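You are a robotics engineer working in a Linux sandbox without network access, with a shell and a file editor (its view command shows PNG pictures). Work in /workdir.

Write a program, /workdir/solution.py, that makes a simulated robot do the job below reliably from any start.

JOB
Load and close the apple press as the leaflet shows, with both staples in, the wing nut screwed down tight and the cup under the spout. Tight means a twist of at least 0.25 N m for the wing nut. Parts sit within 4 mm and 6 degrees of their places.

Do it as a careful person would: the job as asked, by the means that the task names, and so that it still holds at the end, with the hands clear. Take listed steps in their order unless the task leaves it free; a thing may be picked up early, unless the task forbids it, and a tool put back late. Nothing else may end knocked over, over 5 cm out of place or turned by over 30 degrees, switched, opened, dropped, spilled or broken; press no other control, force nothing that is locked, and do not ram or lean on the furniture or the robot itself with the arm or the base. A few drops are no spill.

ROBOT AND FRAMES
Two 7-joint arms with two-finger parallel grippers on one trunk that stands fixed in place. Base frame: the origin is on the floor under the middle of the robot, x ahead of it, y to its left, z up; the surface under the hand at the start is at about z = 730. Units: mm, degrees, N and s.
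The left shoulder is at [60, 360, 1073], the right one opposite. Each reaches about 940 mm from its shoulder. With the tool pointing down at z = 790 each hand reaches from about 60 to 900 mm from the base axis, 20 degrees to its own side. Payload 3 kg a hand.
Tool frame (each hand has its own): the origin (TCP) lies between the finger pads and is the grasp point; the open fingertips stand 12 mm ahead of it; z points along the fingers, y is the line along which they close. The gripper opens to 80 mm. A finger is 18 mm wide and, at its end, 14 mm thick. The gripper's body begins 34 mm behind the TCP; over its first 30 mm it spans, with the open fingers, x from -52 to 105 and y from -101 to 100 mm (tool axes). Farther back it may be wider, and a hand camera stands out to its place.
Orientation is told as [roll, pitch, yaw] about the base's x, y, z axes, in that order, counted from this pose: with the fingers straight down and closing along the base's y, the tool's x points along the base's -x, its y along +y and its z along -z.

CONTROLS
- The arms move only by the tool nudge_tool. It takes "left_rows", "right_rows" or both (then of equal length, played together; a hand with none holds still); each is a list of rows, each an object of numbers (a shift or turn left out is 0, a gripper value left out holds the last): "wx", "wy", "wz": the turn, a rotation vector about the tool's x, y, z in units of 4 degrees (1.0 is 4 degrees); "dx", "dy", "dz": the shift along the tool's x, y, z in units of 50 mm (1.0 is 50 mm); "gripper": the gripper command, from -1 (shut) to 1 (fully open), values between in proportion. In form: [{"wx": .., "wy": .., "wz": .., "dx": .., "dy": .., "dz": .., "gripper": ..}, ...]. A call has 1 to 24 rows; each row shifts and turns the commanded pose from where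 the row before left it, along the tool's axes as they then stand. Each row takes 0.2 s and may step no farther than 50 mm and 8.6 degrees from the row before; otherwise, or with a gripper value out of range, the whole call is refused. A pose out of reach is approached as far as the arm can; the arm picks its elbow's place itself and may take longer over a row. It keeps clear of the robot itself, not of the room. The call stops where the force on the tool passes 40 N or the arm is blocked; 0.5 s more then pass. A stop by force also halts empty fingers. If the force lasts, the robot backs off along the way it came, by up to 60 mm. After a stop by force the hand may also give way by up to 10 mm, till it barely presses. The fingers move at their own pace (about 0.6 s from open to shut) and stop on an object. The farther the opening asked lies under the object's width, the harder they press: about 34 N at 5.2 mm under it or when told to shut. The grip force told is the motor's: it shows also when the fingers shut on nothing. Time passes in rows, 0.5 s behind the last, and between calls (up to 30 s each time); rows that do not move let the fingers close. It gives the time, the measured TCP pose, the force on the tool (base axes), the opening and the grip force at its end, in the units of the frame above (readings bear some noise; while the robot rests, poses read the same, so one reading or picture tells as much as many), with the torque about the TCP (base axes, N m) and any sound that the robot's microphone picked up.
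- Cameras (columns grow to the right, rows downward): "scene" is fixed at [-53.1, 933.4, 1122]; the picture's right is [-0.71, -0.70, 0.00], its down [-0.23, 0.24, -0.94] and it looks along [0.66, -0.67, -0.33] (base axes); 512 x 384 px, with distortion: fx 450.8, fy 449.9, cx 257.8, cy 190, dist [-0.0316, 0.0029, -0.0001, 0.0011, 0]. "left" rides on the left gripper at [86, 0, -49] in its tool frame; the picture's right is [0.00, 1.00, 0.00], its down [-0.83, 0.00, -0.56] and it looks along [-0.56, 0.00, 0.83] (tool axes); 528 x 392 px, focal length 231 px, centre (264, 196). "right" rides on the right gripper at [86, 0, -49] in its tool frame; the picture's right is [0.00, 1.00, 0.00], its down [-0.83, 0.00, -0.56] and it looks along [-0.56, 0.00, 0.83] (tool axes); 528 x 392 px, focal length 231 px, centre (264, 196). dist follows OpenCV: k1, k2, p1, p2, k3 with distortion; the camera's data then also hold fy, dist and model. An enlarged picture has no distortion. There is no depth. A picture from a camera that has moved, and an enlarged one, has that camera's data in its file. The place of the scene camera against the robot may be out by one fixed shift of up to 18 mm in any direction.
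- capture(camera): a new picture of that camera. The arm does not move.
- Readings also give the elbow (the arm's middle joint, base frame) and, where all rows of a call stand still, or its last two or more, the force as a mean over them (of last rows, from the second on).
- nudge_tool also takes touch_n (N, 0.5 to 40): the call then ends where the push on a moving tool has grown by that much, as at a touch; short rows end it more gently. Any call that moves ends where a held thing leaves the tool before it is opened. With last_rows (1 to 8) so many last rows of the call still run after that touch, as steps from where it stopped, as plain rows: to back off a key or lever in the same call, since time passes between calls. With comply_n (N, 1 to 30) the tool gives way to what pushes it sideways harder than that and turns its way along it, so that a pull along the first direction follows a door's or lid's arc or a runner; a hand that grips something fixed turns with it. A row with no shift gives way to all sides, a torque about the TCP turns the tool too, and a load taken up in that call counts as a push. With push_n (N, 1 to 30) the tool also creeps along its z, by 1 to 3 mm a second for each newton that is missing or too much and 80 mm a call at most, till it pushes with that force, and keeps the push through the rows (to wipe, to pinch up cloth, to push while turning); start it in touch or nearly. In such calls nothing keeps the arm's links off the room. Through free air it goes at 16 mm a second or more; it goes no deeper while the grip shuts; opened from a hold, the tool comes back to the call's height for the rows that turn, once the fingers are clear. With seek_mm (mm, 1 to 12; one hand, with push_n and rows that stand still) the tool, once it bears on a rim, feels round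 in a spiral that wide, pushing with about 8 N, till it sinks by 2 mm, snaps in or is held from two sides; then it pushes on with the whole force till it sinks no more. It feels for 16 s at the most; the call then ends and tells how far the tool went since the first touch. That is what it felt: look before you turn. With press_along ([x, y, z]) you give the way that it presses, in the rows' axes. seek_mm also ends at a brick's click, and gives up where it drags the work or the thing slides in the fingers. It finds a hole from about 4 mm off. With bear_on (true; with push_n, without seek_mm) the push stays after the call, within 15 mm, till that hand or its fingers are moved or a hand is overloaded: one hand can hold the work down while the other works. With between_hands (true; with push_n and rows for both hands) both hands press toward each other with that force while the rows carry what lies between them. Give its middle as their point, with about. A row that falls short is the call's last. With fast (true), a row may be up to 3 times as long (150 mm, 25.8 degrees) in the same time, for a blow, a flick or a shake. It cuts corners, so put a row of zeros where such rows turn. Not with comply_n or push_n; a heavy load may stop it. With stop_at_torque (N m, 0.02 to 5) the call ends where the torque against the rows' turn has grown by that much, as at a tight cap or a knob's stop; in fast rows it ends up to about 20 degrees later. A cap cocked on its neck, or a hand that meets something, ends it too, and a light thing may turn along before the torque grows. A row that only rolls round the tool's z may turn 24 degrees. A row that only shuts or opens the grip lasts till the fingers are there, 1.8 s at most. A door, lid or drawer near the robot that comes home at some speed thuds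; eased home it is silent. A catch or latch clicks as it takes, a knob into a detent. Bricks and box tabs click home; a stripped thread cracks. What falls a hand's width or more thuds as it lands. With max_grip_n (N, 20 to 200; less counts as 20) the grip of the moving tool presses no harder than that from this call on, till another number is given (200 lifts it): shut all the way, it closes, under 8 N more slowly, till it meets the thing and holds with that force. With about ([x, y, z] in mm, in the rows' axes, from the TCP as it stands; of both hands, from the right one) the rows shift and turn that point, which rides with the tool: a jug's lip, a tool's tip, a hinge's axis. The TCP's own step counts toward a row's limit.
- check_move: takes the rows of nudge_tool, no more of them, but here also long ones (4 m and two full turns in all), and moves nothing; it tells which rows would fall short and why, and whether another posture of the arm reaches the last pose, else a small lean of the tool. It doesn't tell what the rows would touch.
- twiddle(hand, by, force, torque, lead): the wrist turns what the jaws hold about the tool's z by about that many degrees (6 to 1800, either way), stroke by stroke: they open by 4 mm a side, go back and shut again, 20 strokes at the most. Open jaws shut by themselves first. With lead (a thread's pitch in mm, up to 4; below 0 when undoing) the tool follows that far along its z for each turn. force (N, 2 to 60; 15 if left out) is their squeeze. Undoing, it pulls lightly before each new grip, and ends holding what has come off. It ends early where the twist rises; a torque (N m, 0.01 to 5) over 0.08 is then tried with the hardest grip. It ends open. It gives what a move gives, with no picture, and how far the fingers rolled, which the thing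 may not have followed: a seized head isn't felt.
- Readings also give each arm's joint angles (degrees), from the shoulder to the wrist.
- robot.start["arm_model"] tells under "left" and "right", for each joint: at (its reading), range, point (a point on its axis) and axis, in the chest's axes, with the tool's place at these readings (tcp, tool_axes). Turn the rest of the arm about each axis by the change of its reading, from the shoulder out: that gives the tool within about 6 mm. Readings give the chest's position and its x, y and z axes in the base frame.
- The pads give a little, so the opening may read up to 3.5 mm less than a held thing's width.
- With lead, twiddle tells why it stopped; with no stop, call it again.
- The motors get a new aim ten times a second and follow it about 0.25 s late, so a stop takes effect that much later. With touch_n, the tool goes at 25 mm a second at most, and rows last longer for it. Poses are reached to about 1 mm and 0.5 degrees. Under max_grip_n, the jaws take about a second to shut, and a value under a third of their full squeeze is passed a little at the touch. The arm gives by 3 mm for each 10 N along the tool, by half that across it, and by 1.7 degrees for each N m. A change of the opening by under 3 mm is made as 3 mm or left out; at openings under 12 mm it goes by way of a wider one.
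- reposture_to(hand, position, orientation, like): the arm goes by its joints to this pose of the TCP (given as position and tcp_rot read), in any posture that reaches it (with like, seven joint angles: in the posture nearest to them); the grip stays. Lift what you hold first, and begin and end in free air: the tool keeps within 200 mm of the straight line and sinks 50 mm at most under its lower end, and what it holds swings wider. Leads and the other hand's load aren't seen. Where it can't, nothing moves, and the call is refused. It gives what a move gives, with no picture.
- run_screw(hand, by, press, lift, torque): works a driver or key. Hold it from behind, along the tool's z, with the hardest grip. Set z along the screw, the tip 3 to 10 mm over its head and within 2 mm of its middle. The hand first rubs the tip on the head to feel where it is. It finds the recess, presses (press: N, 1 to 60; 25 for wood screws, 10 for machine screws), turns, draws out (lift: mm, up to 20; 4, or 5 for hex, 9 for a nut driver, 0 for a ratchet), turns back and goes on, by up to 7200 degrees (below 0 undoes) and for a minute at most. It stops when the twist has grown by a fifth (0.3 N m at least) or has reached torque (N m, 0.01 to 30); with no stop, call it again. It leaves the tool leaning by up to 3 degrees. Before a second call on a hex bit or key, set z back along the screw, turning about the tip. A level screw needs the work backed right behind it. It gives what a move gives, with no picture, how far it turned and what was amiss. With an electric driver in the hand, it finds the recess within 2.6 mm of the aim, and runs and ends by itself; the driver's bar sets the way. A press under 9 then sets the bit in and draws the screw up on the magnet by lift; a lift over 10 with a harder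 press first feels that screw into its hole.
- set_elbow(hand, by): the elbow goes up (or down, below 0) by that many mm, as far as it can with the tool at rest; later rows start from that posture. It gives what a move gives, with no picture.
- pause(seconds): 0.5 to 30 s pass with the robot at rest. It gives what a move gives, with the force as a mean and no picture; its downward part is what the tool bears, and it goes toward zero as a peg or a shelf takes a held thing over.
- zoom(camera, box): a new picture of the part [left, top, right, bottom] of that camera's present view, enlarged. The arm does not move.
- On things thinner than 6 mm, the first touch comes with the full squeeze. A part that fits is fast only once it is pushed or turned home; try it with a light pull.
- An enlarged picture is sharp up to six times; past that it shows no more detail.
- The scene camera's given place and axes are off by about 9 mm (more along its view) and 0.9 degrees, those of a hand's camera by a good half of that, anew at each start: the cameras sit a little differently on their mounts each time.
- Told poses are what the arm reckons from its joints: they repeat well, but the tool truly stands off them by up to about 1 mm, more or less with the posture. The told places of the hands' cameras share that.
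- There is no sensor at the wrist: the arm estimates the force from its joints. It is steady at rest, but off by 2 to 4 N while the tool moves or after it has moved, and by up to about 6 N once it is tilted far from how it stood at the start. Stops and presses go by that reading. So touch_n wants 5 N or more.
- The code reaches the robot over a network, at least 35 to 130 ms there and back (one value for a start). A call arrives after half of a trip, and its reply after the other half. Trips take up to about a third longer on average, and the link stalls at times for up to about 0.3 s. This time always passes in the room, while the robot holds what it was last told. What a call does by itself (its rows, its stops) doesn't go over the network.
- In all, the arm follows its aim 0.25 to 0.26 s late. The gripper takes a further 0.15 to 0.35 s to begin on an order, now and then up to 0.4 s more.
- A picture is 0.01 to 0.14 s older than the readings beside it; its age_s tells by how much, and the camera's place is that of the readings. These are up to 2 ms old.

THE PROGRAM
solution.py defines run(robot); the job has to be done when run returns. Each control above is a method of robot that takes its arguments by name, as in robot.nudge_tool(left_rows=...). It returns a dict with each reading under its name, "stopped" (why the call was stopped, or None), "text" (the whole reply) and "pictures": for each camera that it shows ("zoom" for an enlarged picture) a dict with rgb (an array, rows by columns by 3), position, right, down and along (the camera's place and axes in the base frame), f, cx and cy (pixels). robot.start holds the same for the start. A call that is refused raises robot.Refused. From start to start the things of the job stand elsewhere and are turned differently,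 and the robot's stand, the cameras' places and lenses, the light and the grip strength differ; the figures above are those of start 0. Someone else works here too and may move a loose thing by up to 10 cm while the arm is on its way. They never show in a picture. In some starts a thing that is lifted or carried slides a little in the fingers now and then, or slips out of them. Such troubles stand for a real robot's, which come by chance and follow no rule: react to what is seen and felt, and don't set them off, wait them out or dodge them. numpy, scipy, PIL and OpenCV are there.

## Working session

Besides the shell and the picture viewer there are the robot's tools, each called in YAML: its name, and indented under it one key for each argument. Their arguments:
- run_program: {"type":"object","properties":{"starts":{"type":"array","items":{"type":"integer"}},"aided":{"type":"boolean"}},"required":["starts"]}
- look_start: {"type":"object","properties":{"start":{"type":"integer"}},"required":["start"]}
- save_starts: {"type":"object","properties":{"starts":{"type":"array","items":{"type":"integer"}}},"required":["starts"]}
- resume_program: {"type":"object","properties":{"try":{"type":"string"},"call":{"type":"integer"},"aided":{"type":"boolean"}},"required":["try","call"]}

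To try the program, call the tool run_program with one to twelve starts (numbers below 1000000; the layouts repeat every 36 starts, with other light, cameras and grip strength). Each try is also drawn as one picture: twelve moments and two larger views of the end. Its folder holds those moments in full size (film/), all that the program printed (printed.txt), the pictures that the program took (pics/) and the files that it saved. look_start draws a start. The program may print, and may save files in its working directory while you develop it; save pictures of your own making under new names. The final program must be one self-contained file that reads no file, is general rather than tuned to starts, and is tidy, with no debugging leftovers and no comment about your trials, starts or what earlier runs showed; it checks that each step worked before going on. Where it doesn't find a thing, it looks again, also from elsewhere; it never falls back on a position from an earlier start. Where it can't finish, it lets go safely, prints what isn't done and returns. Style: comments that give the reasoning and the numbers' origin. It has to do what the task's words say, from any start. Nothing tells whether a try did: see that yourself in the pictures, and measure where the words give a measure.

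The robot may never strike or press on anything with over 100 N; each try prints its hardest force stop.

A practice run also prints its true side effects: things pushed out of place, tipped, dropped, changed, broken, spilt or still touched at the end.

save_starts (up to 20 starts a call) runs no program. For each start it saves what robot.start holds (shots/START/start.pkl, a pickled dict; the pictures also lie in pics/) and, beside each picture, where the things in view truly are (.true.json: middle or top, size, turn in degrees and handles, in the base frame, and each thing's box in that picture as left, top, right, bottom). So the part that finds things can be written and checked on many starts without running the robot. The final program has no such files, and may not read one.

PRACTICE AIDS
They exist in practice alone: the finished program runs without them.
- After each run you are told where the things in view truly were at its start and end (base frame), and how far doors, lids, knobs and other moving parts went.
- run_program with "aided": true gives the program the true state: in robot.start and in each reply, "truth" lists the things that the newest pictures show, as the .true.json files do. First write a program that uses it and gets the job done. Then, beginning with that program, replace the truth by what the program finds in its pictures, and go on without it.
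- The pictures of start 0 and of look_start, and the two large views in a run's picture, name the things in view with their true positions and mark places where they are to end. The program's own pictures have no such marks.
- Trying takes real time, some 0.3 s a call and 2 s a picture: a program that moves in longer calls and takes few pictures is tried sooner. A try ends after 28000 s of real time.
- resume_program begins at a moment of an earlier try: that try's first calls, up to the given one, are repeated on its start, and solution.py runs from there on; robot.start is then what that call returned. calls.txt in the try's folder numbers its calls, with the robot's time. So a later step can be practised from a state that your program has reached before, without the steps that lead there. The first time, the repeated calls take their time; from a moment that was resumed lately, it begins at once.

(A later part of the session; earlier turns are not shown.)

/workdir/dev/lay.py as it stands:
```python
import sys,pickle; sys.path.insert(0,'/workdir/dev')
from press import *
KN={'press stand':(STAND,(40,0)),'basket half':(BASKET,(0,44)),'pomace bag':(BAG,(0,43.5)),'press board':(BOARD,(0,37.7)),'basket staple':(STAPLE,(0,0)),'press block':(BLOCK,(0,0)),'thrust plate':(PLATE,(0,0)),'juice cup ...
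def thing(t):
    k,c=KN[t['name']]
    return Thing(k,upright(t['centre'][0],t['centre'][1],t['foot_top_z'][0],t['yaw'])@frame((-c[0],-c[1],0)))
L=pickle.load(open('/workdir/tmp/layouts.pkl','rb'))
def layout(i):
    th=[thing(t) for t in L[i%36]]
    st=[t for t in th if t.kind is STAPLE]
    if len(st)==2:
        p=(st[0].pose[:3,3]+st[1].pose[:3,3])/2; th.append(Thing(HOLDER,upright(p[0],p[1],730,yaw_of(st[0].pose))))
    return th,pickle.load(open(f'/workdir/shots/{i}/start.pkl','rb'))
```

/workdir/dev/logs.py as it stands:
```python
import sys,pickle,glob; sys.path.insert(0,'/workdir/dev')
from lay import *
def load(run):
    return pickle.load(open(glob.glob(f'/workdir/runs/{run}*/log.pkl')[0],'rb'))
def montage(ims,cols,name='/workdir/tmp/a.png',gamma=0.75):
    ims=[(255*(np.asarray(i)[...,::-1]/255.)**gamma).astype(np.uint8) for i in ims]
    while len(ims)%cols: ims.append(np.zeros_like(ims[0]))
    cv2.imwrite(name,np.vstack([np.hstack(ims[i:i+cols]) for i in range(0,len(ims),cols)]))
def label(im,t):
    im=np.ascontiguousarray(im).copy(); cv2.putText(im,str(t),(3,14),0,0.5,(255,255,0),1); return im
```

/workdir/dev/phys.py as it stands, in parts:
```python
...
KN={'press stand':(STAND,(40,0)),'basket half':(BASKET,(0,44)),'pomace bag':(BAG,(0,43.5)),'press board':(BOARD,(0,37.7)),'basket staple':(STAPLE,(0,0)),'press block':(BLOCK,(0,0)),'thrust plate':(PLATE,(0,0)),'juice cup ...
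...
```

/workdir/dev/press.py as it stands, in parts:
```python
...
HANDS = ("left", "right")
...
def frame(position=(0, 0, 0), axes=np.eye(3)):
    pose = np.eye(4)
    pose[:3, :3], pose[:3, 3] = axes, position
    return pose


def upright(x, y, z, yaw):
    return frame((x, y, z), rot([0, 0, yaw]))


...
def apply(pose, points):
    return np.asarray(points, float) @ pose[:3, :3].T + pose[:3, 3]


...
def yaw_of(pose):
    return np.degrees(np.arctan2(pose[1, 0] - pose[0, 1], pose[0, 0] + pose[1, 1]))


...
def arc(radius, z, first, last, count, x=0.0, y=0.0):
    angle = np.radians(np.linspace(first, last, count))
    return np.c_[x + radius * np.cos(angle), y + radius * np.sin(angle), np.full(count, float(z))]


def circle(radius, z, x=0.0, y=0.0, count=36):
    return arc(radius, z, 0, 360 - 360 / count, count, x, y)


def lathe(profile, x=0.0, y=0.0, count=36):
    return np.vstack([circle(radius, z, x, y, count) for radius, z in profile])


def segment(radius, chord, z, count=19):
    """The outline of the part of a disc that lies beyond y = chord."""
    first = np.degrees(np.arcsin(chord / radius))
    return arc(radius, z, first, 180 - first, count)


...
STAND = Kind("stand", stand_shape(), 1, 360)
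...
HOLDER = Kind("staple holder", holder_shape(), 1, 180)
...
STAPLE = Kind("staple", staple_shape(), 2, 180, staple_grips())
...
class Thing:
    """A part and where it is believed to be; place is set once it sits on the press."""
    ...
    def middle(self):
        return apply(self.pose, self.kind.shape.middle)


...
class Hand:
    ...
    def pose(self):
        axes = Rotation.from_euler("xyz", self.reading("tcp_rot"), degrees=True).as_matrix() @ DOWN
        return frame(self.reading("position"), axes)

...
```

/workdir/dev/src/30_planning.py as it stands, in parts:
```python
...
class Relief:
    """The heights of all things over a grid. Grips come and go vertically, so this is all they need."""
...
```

```bash
cd /workdir; cat > tmp/q.py <<'E'
import sys; sys.path.insert(0,'dev')
from logs import *
LOG,notes=load('018_start43')
for i in range(100,len(LOG)):
    t,a,r=LOG[i]
    if t=='nudge_tool':
        rows=a.get('left_rows') or a.get('right_rows')
        print(i+1,len(rows),r['left_position'],r['left_tcp_rot'],r['left_wrist_force'],r['left_joint angles'],r['time_s'])
    else: print(i+1,t)
E
python3 tmp/q.py; ls runs/018_start43; ls runs/018_start43/film
```

```text
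101 1 [602.7, 389.1, 815.5] [0.1, 45.2, 81.4] [-0.3, 0.7, -1.8] [-5.4, 34.6, -9.9, 112.1, 51.4, 67.6, 31.6] 170.1
102 4 [602.4, 388.0, 855.7] [0.1, 45.0, 81.4] [-0.4, -0.2, -3.0] [-4.9, 29.5, -10.5, 113.6, 49.5, 69.7, 34.6] 171.5
103 capture
104 16 [712.4, 138.1, 921.5] [2.2, 44.6, 57.7] [-3.6, 10.7, 1.5] [9.2, 47.9, -1.3, 71.3, 39.6, 86.4, 52.9] 175.4
105 capture
106 5 [660.8, 129.5, 924.7] [0.6, 44.3, 57.4] [9.1, 16.5, 7.8] [10.9, 36.7, -0.9, 90.0, 41.4, 78.3, 49.1] 177.0
107 capture
108 capture
calls.txt
film
film.png
log.pkl
pics
printed.txt
solution.py
00_0s.png
01_12s.png
02_31s.png
03_44s.png
04_61s.png
05_74s.png
06_94s.png
07_108s.png
08_125s.png
09_140s.png
10_167s.png
11_177s.png
```

View /workdir/runs/018_start43/film.png

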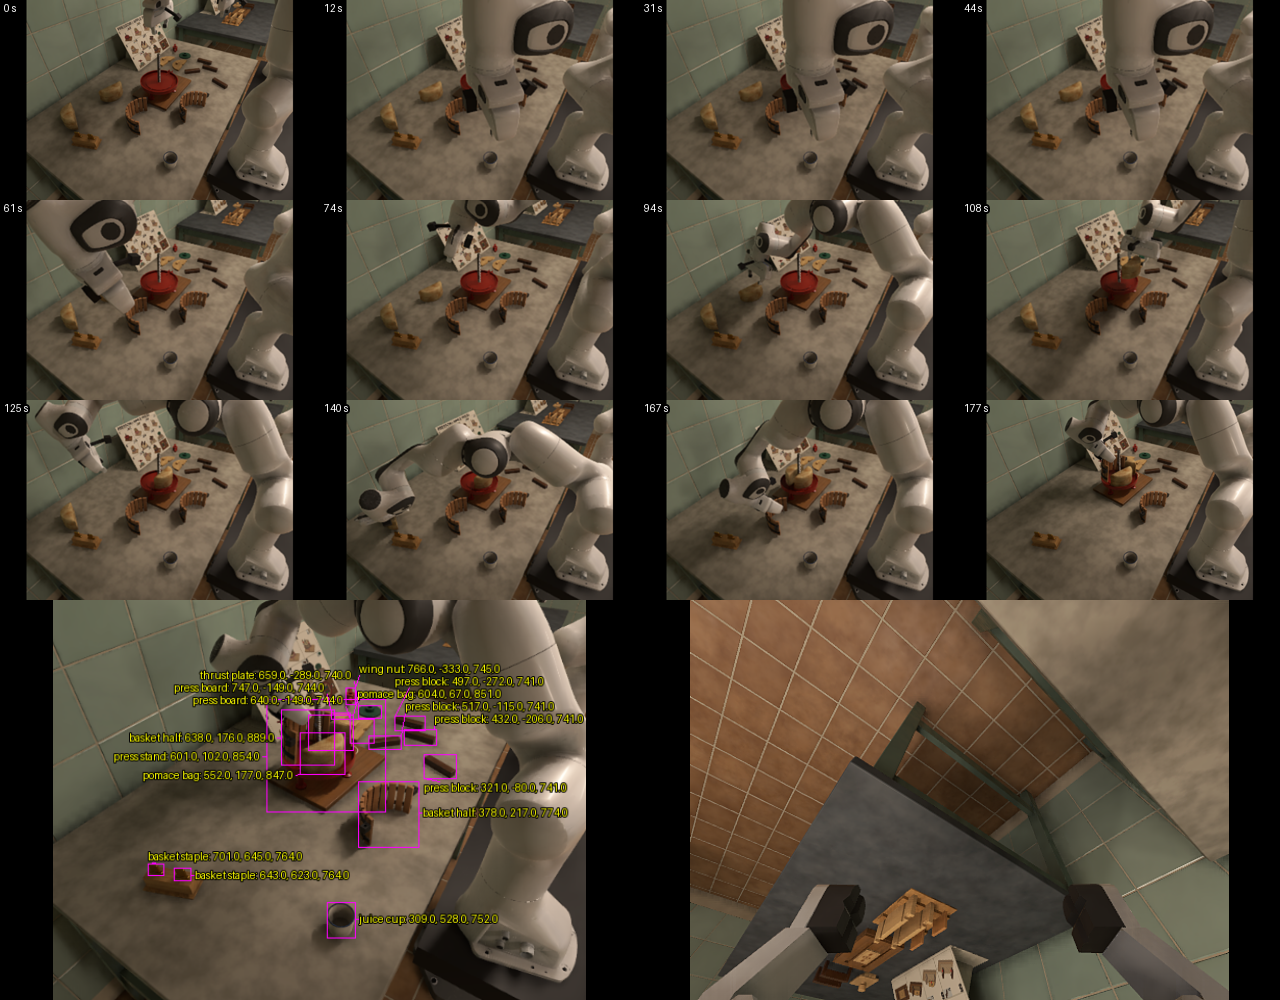

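```bash
cd /workdir; cat > tmp/q.py <<'E'
import sys; sys.path.insert(0,'dev')
from logs import *
LOG,notes=load(sys.argv[1])
ims=[label(LOG[n[0]-1][2]['pictures'][n[2]]['rgb'],n[0]) for n in notes if n[1]=='survey']
montage([ims[i] for i in (0,1,2,5,6,7)],3,gamma=1.0)
E
python3 tmp/q.py 018_start41
```

```text
(no output)
```

View /workdir/tmp/a.png

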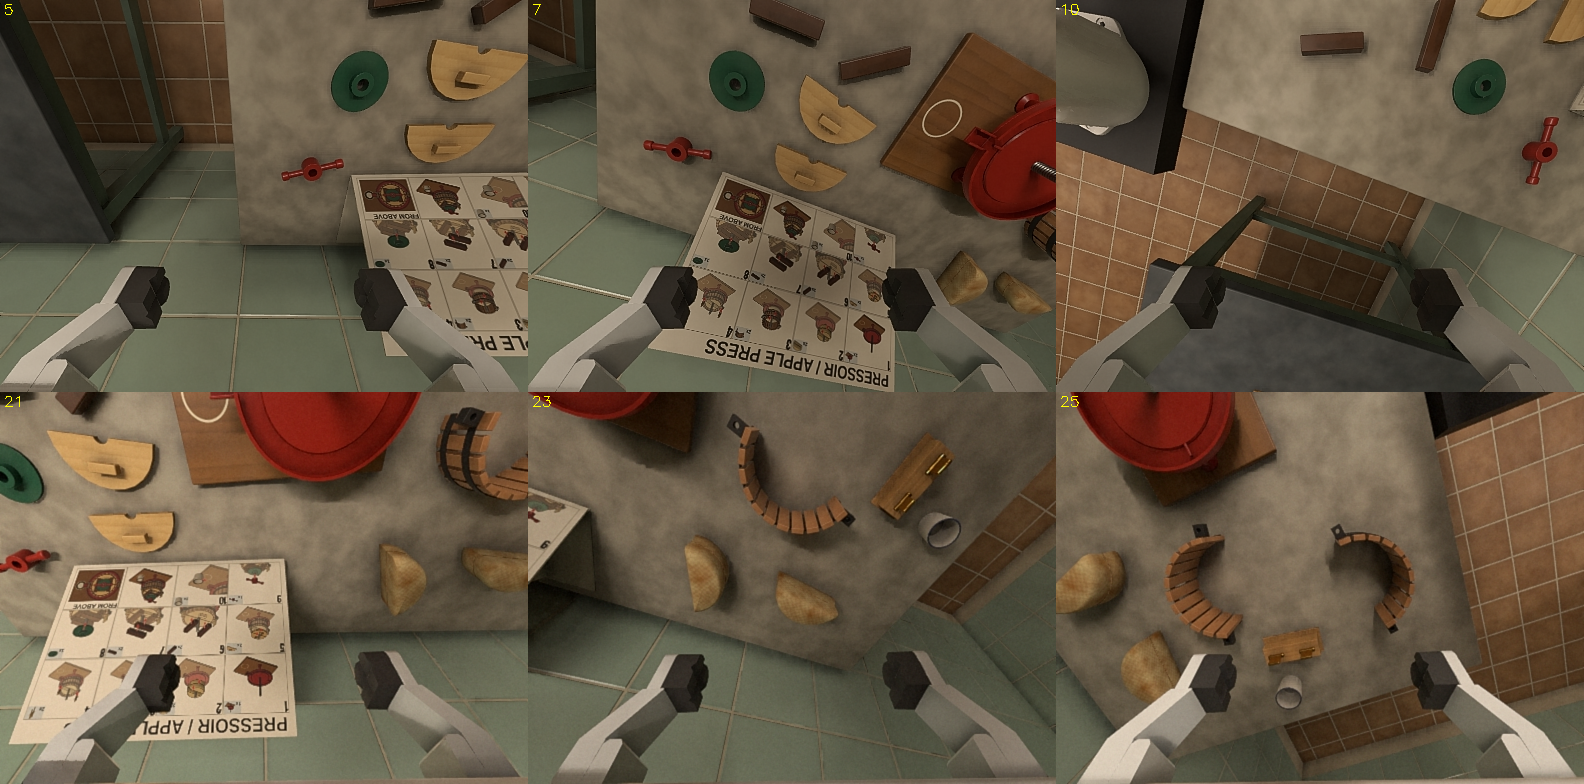

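```bash
cd /workdir; cat > tmp/q.py <<'E'
import sys; sys.path.insert(0,'dev')
from logs import *
LOG,notes=load(sys.argv[1])
kinds=sys.argv[2].split(','); tags=sys.argv[3].split(',')
ims=[label(LOG[n[0]-1][2]['pictures'][n[2]]['rgb'],f'{n[0]} {n[1]} {n[3]}') for n in notes if n[1] in tags and n[3] in kinds]
montage(ims[:int(sys.argv[4])],len(tags),gamma=0.85)
E
python3 tmp/q.py 018_start41 "bag,basket half" hover,around,outside,above 16; python3 -c "
import cv2; im=cv2.imread('/workdir/tmp/a.png'); cv2.imwrite('/workdir/tmp/a.png',cv2.resize(im,None,fx=.85,fy=.85,interpolation=cv2.INTER_AREA))"
```

```text
(no output)
```

View /workdir/tmp/a.png

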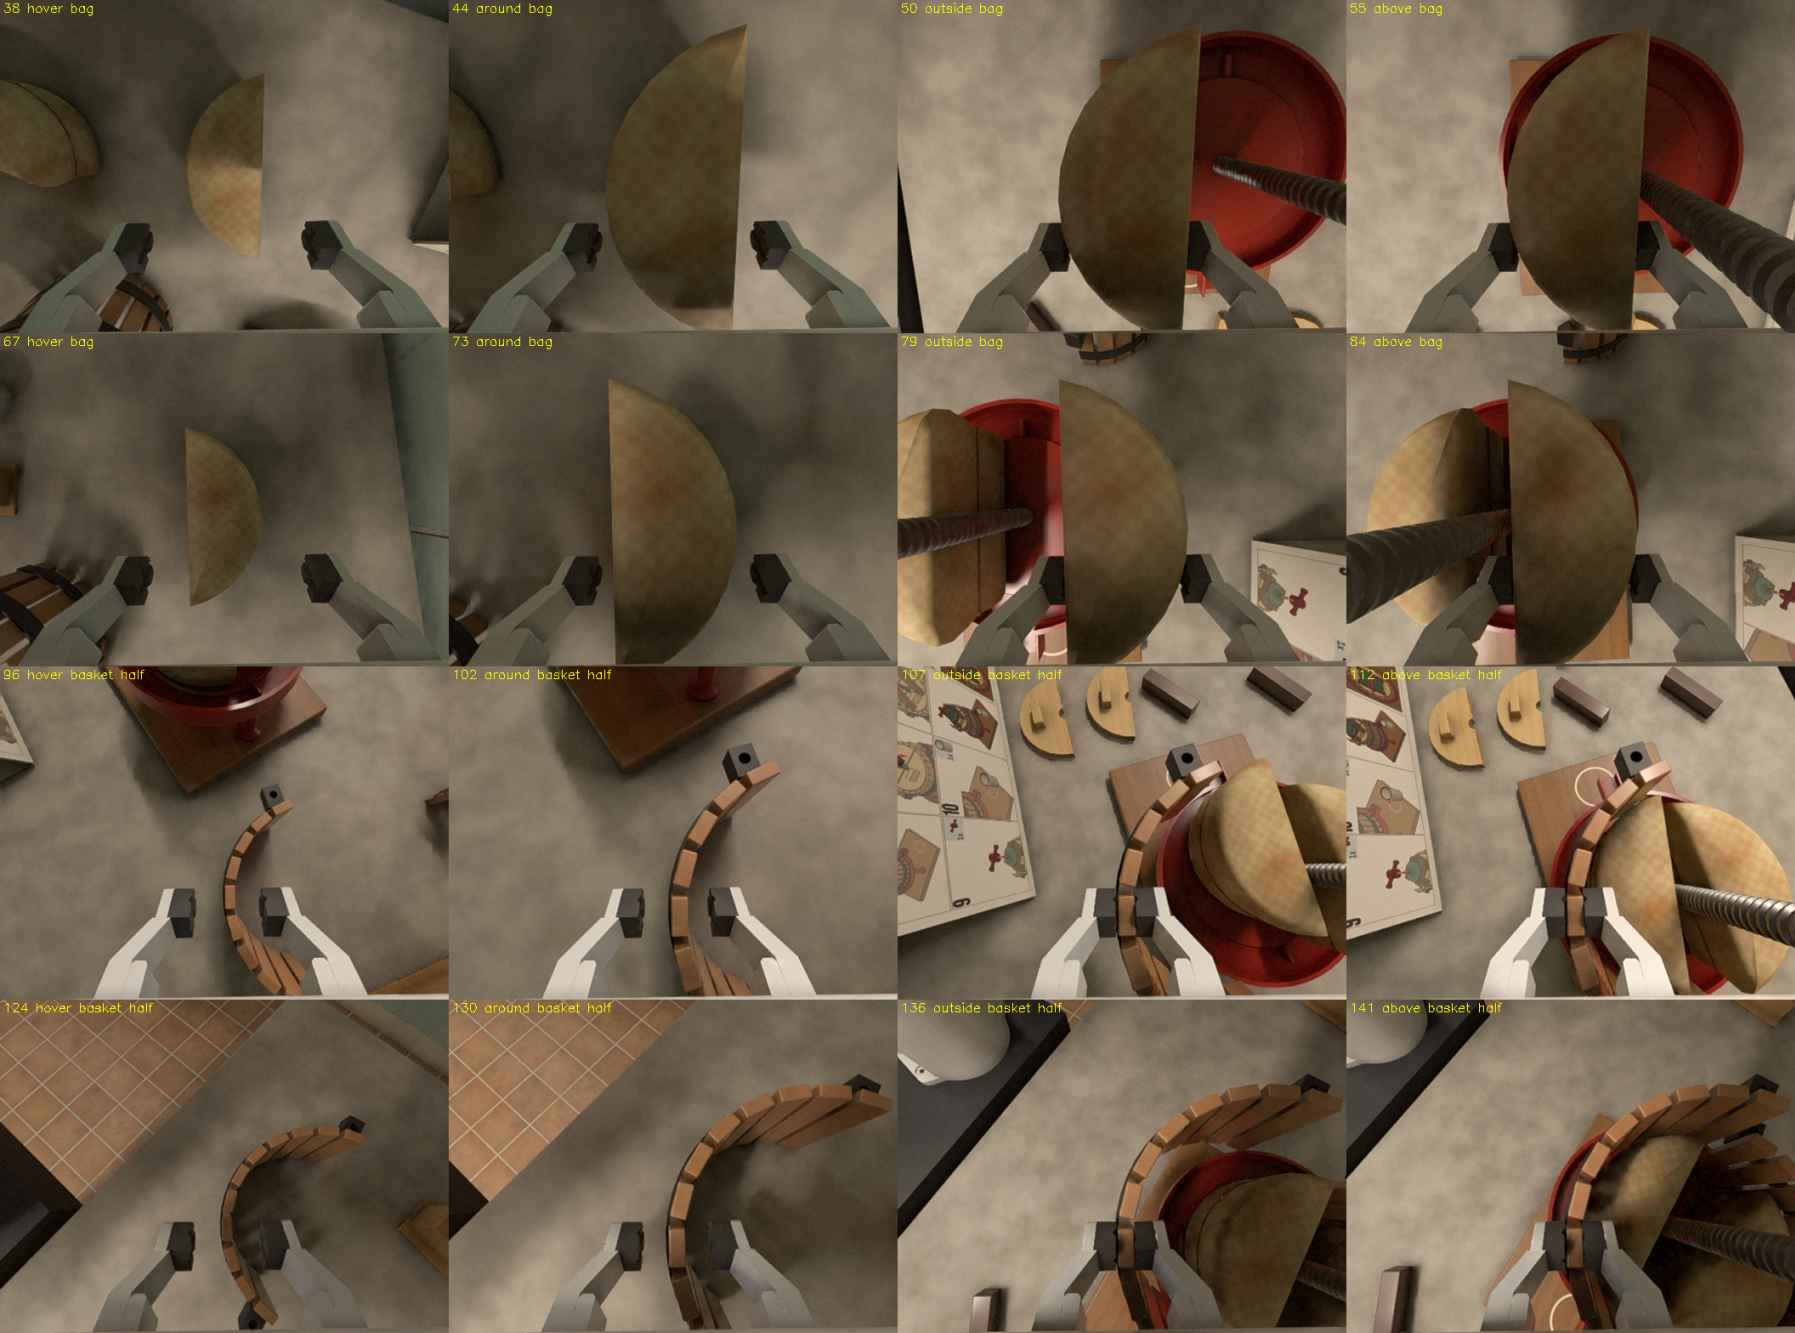

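```bash
cd /workdir; python3 -c "import matplotlib; print(matplotlib.__version__)"; cat > tmp/col.py <<'E'
import sys; sys.path.insert(0,'dev')
from logs import *
def cam(p): return frame(p['position'],np.array([p['right'],p['down'],p['along']]).T)
def proj(p,P):
    Q=apply(inv(cam(p)),P); return Q[:,:2]/Q[:,2:]*p['f']+[p['cx']-.5,p['cy']-.5]
S={'bag':segment(55,27,73,7),'basket half':arc(80,88,90-5*16.16,90+5*16.16,11),'board':segment(60,14,12,7),'block':np.array([[0,y,22] for y in (-35,0,35)]),'thrust plate':circle(30,6,count=8),'wing nut':np.array([[x,0,22] for x in (-50,-30,-12,12,30,50)]),'cup':lathe([(24,25)],count=8),'stand':circle(50,80,count=8),'base':np.array([[170,90,18],[170,-90,18],[-95,95,18],[-95,-95,18]]),'holder':np.array([[12,0,34],[-12,0,34],[0,0,34]])}
out={}
for s in (40,41,42,43,44,45,47,48):
    LOG,notes=load(f'018_start{s}')
    th,_=layout(s)
    rel=Relief(th)
    for hand in HANDS:
        pics=[LOG[n[0]-1][2]['pictures'][hand] for n in notes if n[1]=='survey' and n[2]==hand]
        g=np.mgrid[300:900:10,-350:600:10].reshape(2,-1).T; g=np.c_[g,np.full(len(g),730)]
        T=[]
        for p in pics:
            uv=np.rint(proj(p,g)).astype(int); ok=(uv>=0).all(1)&(uv<[528,260]).all(1)
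            T.append(p['rgb'][uv[ok,1],uv[ok,0]].astype(float))
        f=lambda c:(lambda l:np.c_[l.mean(1),l[:,0]-l[:,1],l[:,1]-l[:,2]])(np.log(c+6))
        ref=np.median(f(np.vstack(T)),0)
        print(s,hand,np.round(np.exp(ref[0])),np.round(ref[1:],2),[np.round(np.median(f(t),0)-ref,2).tolist() for t in T if len(t)>500][:3])
        out.setdefault('table',[]).append(f(np.vstack(T))[::10]-ref)
        for p in pics:
            im=cv2.GaussianBlur(p['rgb'],(0,0),1)
            for t in th:
                for nm in [t.kind.name]+(['base'] if t.kind is STAND else ['holder'] if t.kind is HOLDER else []):
                    if nm not in S: continue
                    P=apply(t.pose,S[nm]); z=apply(inv(cam(p)),P)[:,2]; uv=np.rint(proj(p,P)).astype(int); ok=(uv>=0).all(1)&(uv<[528,260]).all(1)&(z>0)
                    out.setdefault(nm,[]).append(f(im[uv[ok,1],uv[ok,0]].astype(float))-ref)
for k,v in out.items():
    v=np.vstack(v); print(k,len(v),*[np.round(np.percentile(v[:,i],[10,25,50,75,90]),2) for i in range(3)])
E
python3 tmp/col.py
```

```text
Traceback (most recent call last):
  File "<string>", line 1, in <module>
    import matplotlib; print(matplotlib.__version__)
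    ^^^^^^^^^^^^^^^^^
ModuleNotFoundError: No module named 'matplotlib'
Traceback (most recent call last):
  File "/workdir/tmp/col.py", line 10, in <module>
    th,_=layout(s)
         ~~~~~~^^^
  File "/workdir/dev/lay.py", line 13, in layout
    return th,pickle.load(open(f'/workdir/shots/{i}/start.pkl','rb'))
                          ~~~~^^^^^^^^^^^^^^^^^^^^^^^^^^^^^^^^^^^^^^
FileNotFoundError: [Errno 2] No such file or directory: '/workdir/shots/40/start.pkl'
```

```bash
cd /workdir; cat >> dev/logs.py <<'E'
def things_in(truths):
    th=[]
    for tr in truths:
        for t in tr:
            if t['name'] in KN:
                x=thing(t)
                if not any(y.kind is x.kind and norm(y.middle()-x.middle())<15 for y in th): th.append(x)
    st=[t for t in th if t.kind is STAPLE]
    if len(st)==2:
        p=(st[0].pose[:3,3]+st[1].pose[:3,3])/2; th.append(Thing(HOLDER,upright(p[0],p[1],730,yaw_of(st[0].pose))))
    return th
def survey(LOG,notes):
    ns=[n for n in notes if n[1]=='survey']
    return [(n[2],LOG[n[0]-1][2]['pictures'][n[2]],n[6],n[7]) for n in ns],things_in([LOG[n[0]-1][2]['truth'] for n in ns])
E
sed -i 's/th,_=layout(s)/th=survey(LOG,notes)[1]/' tmp/col.py; python3 tmp/col.py
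```

```text
40 left 90.0 [0.16 0.2 ] [[-0.03, 0.0, 0.0], [-0.01, 0.0, 0.01], [0.1, -0.01, -0.0]]
40 right 94.0 [0.1  0.18] [[0.11, -0.0, 0.0], [-0.17, 0.01, 0.02], [0.08, -0.01, -0.01]]
41 left 103.0 [0.13 0.21] [[0.12, -0.0, 0.0], [-0.07, -0.0, 0.0], [-0.03, 0.0, 0.0]]
41 right 98.0 [0.12 0.22] [[0.0, -0.0, 0.0], [-0.16, 0.01, 0.01], [0.07, -0.01, -0.0]]
42 left 89.0 [0.01 0.11] [[0.05, -0.01, -0.01], [0.01, 0.0, 0.01], [0.08, -0.0, -0.0]]
42 right 87.0 [0.11 0.15] [[0.01, -0.0, -0.0], [-0.1, 0.01, 0.01], [0.08, -0.0, -0.0]]
43 left 59.0 [0.17 0.24] [[0.06, -0.0, 0.0], [-0.0, -0.01, 0.01], [-0.0, -0.0, -0.01]]
43 right 84.0 [0.12 0.24] [[0.07, -0.0, -0.0], [-0.1, 0.01, 0.02], [0.09, -0.0, -0.01]]
44 left 88.0 [0.11 0.17] [[-0.03, -0.0, 0.0], [0.07, -0.01, -0.0], [-0.0, 0.0, 0.0]]
44 right 90.0 [0.14 0.2 ] [[0.16, -0.0, -0.0], [-0.05, 0.0, 0.01], [0.08, -0.0, -0.0]]
45 left 96.0 [0.12 0.17] [[0.01, -0.0, 0.0], [-0.05, 0.0, 0.01], [0.03, 0.01, 0.0]]
45 right 109.0 [0.14 0.17] [[0.03, -0.0, -0.0], [-0.21, 0.01, 0.01], [0.07, -0.01, -0.0]]
47 left 70.0 [0.16 0.24] [[-0.02, 0.0, 0.01], [0.03, -0.01, -0.0], [0.01, -0.0, -0.0]]
47 right 92.0 [0.17 0.25] [[0.01, 0.0, 0.0], [-0.14, 0.01, 0.01], [0.11, -0.01, -0.01]]
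48 left 85.0 [0.13 0.2 ] [[-0.0, -0.0, 0.0], [0.18, -0.01, -0.0], [0.02, 0.0, -0.0]]
48 right 81.0 [0.16 0.2 ] [[0.23, -0.01, -0.01], [-0.17, 0.01, 0.01], [0.03, -0.0, -0.0]]
table 19238 [-0.78 -0.3  -0.    0.16  0.29] [-0.02 -0.01  0.    0.13  0.35] [-0.03 -0.02  0.    0.11  0.29]
stand 231 [-1.   -0.91 -0.78 -0.59 -0.23] [0.52 1.03 1.18 1.23 1.26] [-0.04  0.09  0.19  0.25  0.27]
base 137 [-1.29 -0.98 -0.43 -0.21 -0.07] [0.22 0.27 0.29 0.33 1.22] [0.15 0.25 0.35 0.44 0.5 ]
basket half 569 [-0.71 -0.33 -0.11  0.02  0.13] [0.03 0.13 0.23 0.27 0.29] [0.03 0.1  0.21 0.27 0.31]
bag 337 [-0.26 -0.12  0.03  0.16  0.23] [0.06 0.1  0.12 0.14 0.15] [0.21 0.24 0.26 0.29 0.32]
board 651 [-0.07  0.04  0.14  0.26  0.34] [0.13 0.14 0.15 0.16 0.17] [0.26 0.27 0.29 0.3  0.31]
block 296 [-0.91 -0.78 -0.63 -0.43  0.02] [0.06 0.18 0.24 0.29 0.33] [-0.06  0.04  0.13  0.19  0.27]
thrust plate 293 [-0.78 -0.72 -0.61 -0.52 -0.43] [-0.62 -0.59 -0.55 -0.51 -0.46] [0.1  0.12 0.13 0.15 0.16]
cup 149 [-0.64 -0.45 -0.2   0.06  0.22] [-0.04 -0.03 -0.02 -0.01  0.  ] [-0.11 -0.07 -0.05 -0.01  0.03]
wing nut 240 [-0.83 -0.7  -0.51 -0.31 -0.13] [0.22 0.53 0.78 0.97 1.05] [-0.05 -0.01  0.05  0.1   0.14]
holder 82 [-0.44 -0.31 -0.12 -0.04  0.02] [0.21 0.22 0.23 0.24 0.24] [0.33 0.36 0.38 0.4  0.43]
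```

```bash
cd /workdir; grep -l zoom runs/*/calls.txt | head; f=$(ls runs/*/pics/*zoom*.json | head -1); echo $f; cat $f | head -c 900; echo; python3 -c "
import cv2,glob; print(cv2.imread('${f%.json}.png').shape)"; ls $(dirname $f) | head -20; cat start0/pics/000_left.json; grep -n "zoom" $(dirname $f)/../solution.py | head
```

```text
runs/003_start3/calls.txt
runs/006_start3/calls.txt
runs/007_start3/calls.txt
runs/008_start3/calls.txt
runs/009_start3/calls.txt
runs/003_start3/pics/001_zoom.json
{"position": [279.2, 33.7, 1930.9], "right": [-0.0764, -0.9971, 0.0], "down": [-0.9834, 0.0754, -0.1648], "along": [0.1643, -0.0126, -0.9863], "f": 1064.7, "cx": 161.5, "cy": 652.5, "age_s": 0.071}
(384, 512, 3)
000_left.json
000_left.png
000_right.json
000_right.png
000_scene.json
000_scene.png
001_zoom.json
001_zoom.png
002_zoom.json
002_zoom.png
003_zoom.json
003_zoom.png
004_zoom.json
004_zoom.png
005_zoom.json
005_zoom.png
{"position": [407.9, 191.8, 1141.4], "right": [0.0007, 1.0, 0.0038], "down": [0.8261, -0.0027, 0.5637], "along": [0.5637, 0.0027, -0.8261], "f": 230.7, "cx": 264.0, "cy": 196.0, "age_s": 0.031}3:    r=robot.zoom(camera='scene',box=[1750-1536,10,1890-1536,115])
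5:    print({k:(v if k!='rgb' else v.shape) for k,v in r['pictures']['zoom'].items()})
9:            robot.zoom(camera='scene',box=[x0+i*55,y0+j*40,x0+i*55+68,y0+j*40+51])
```

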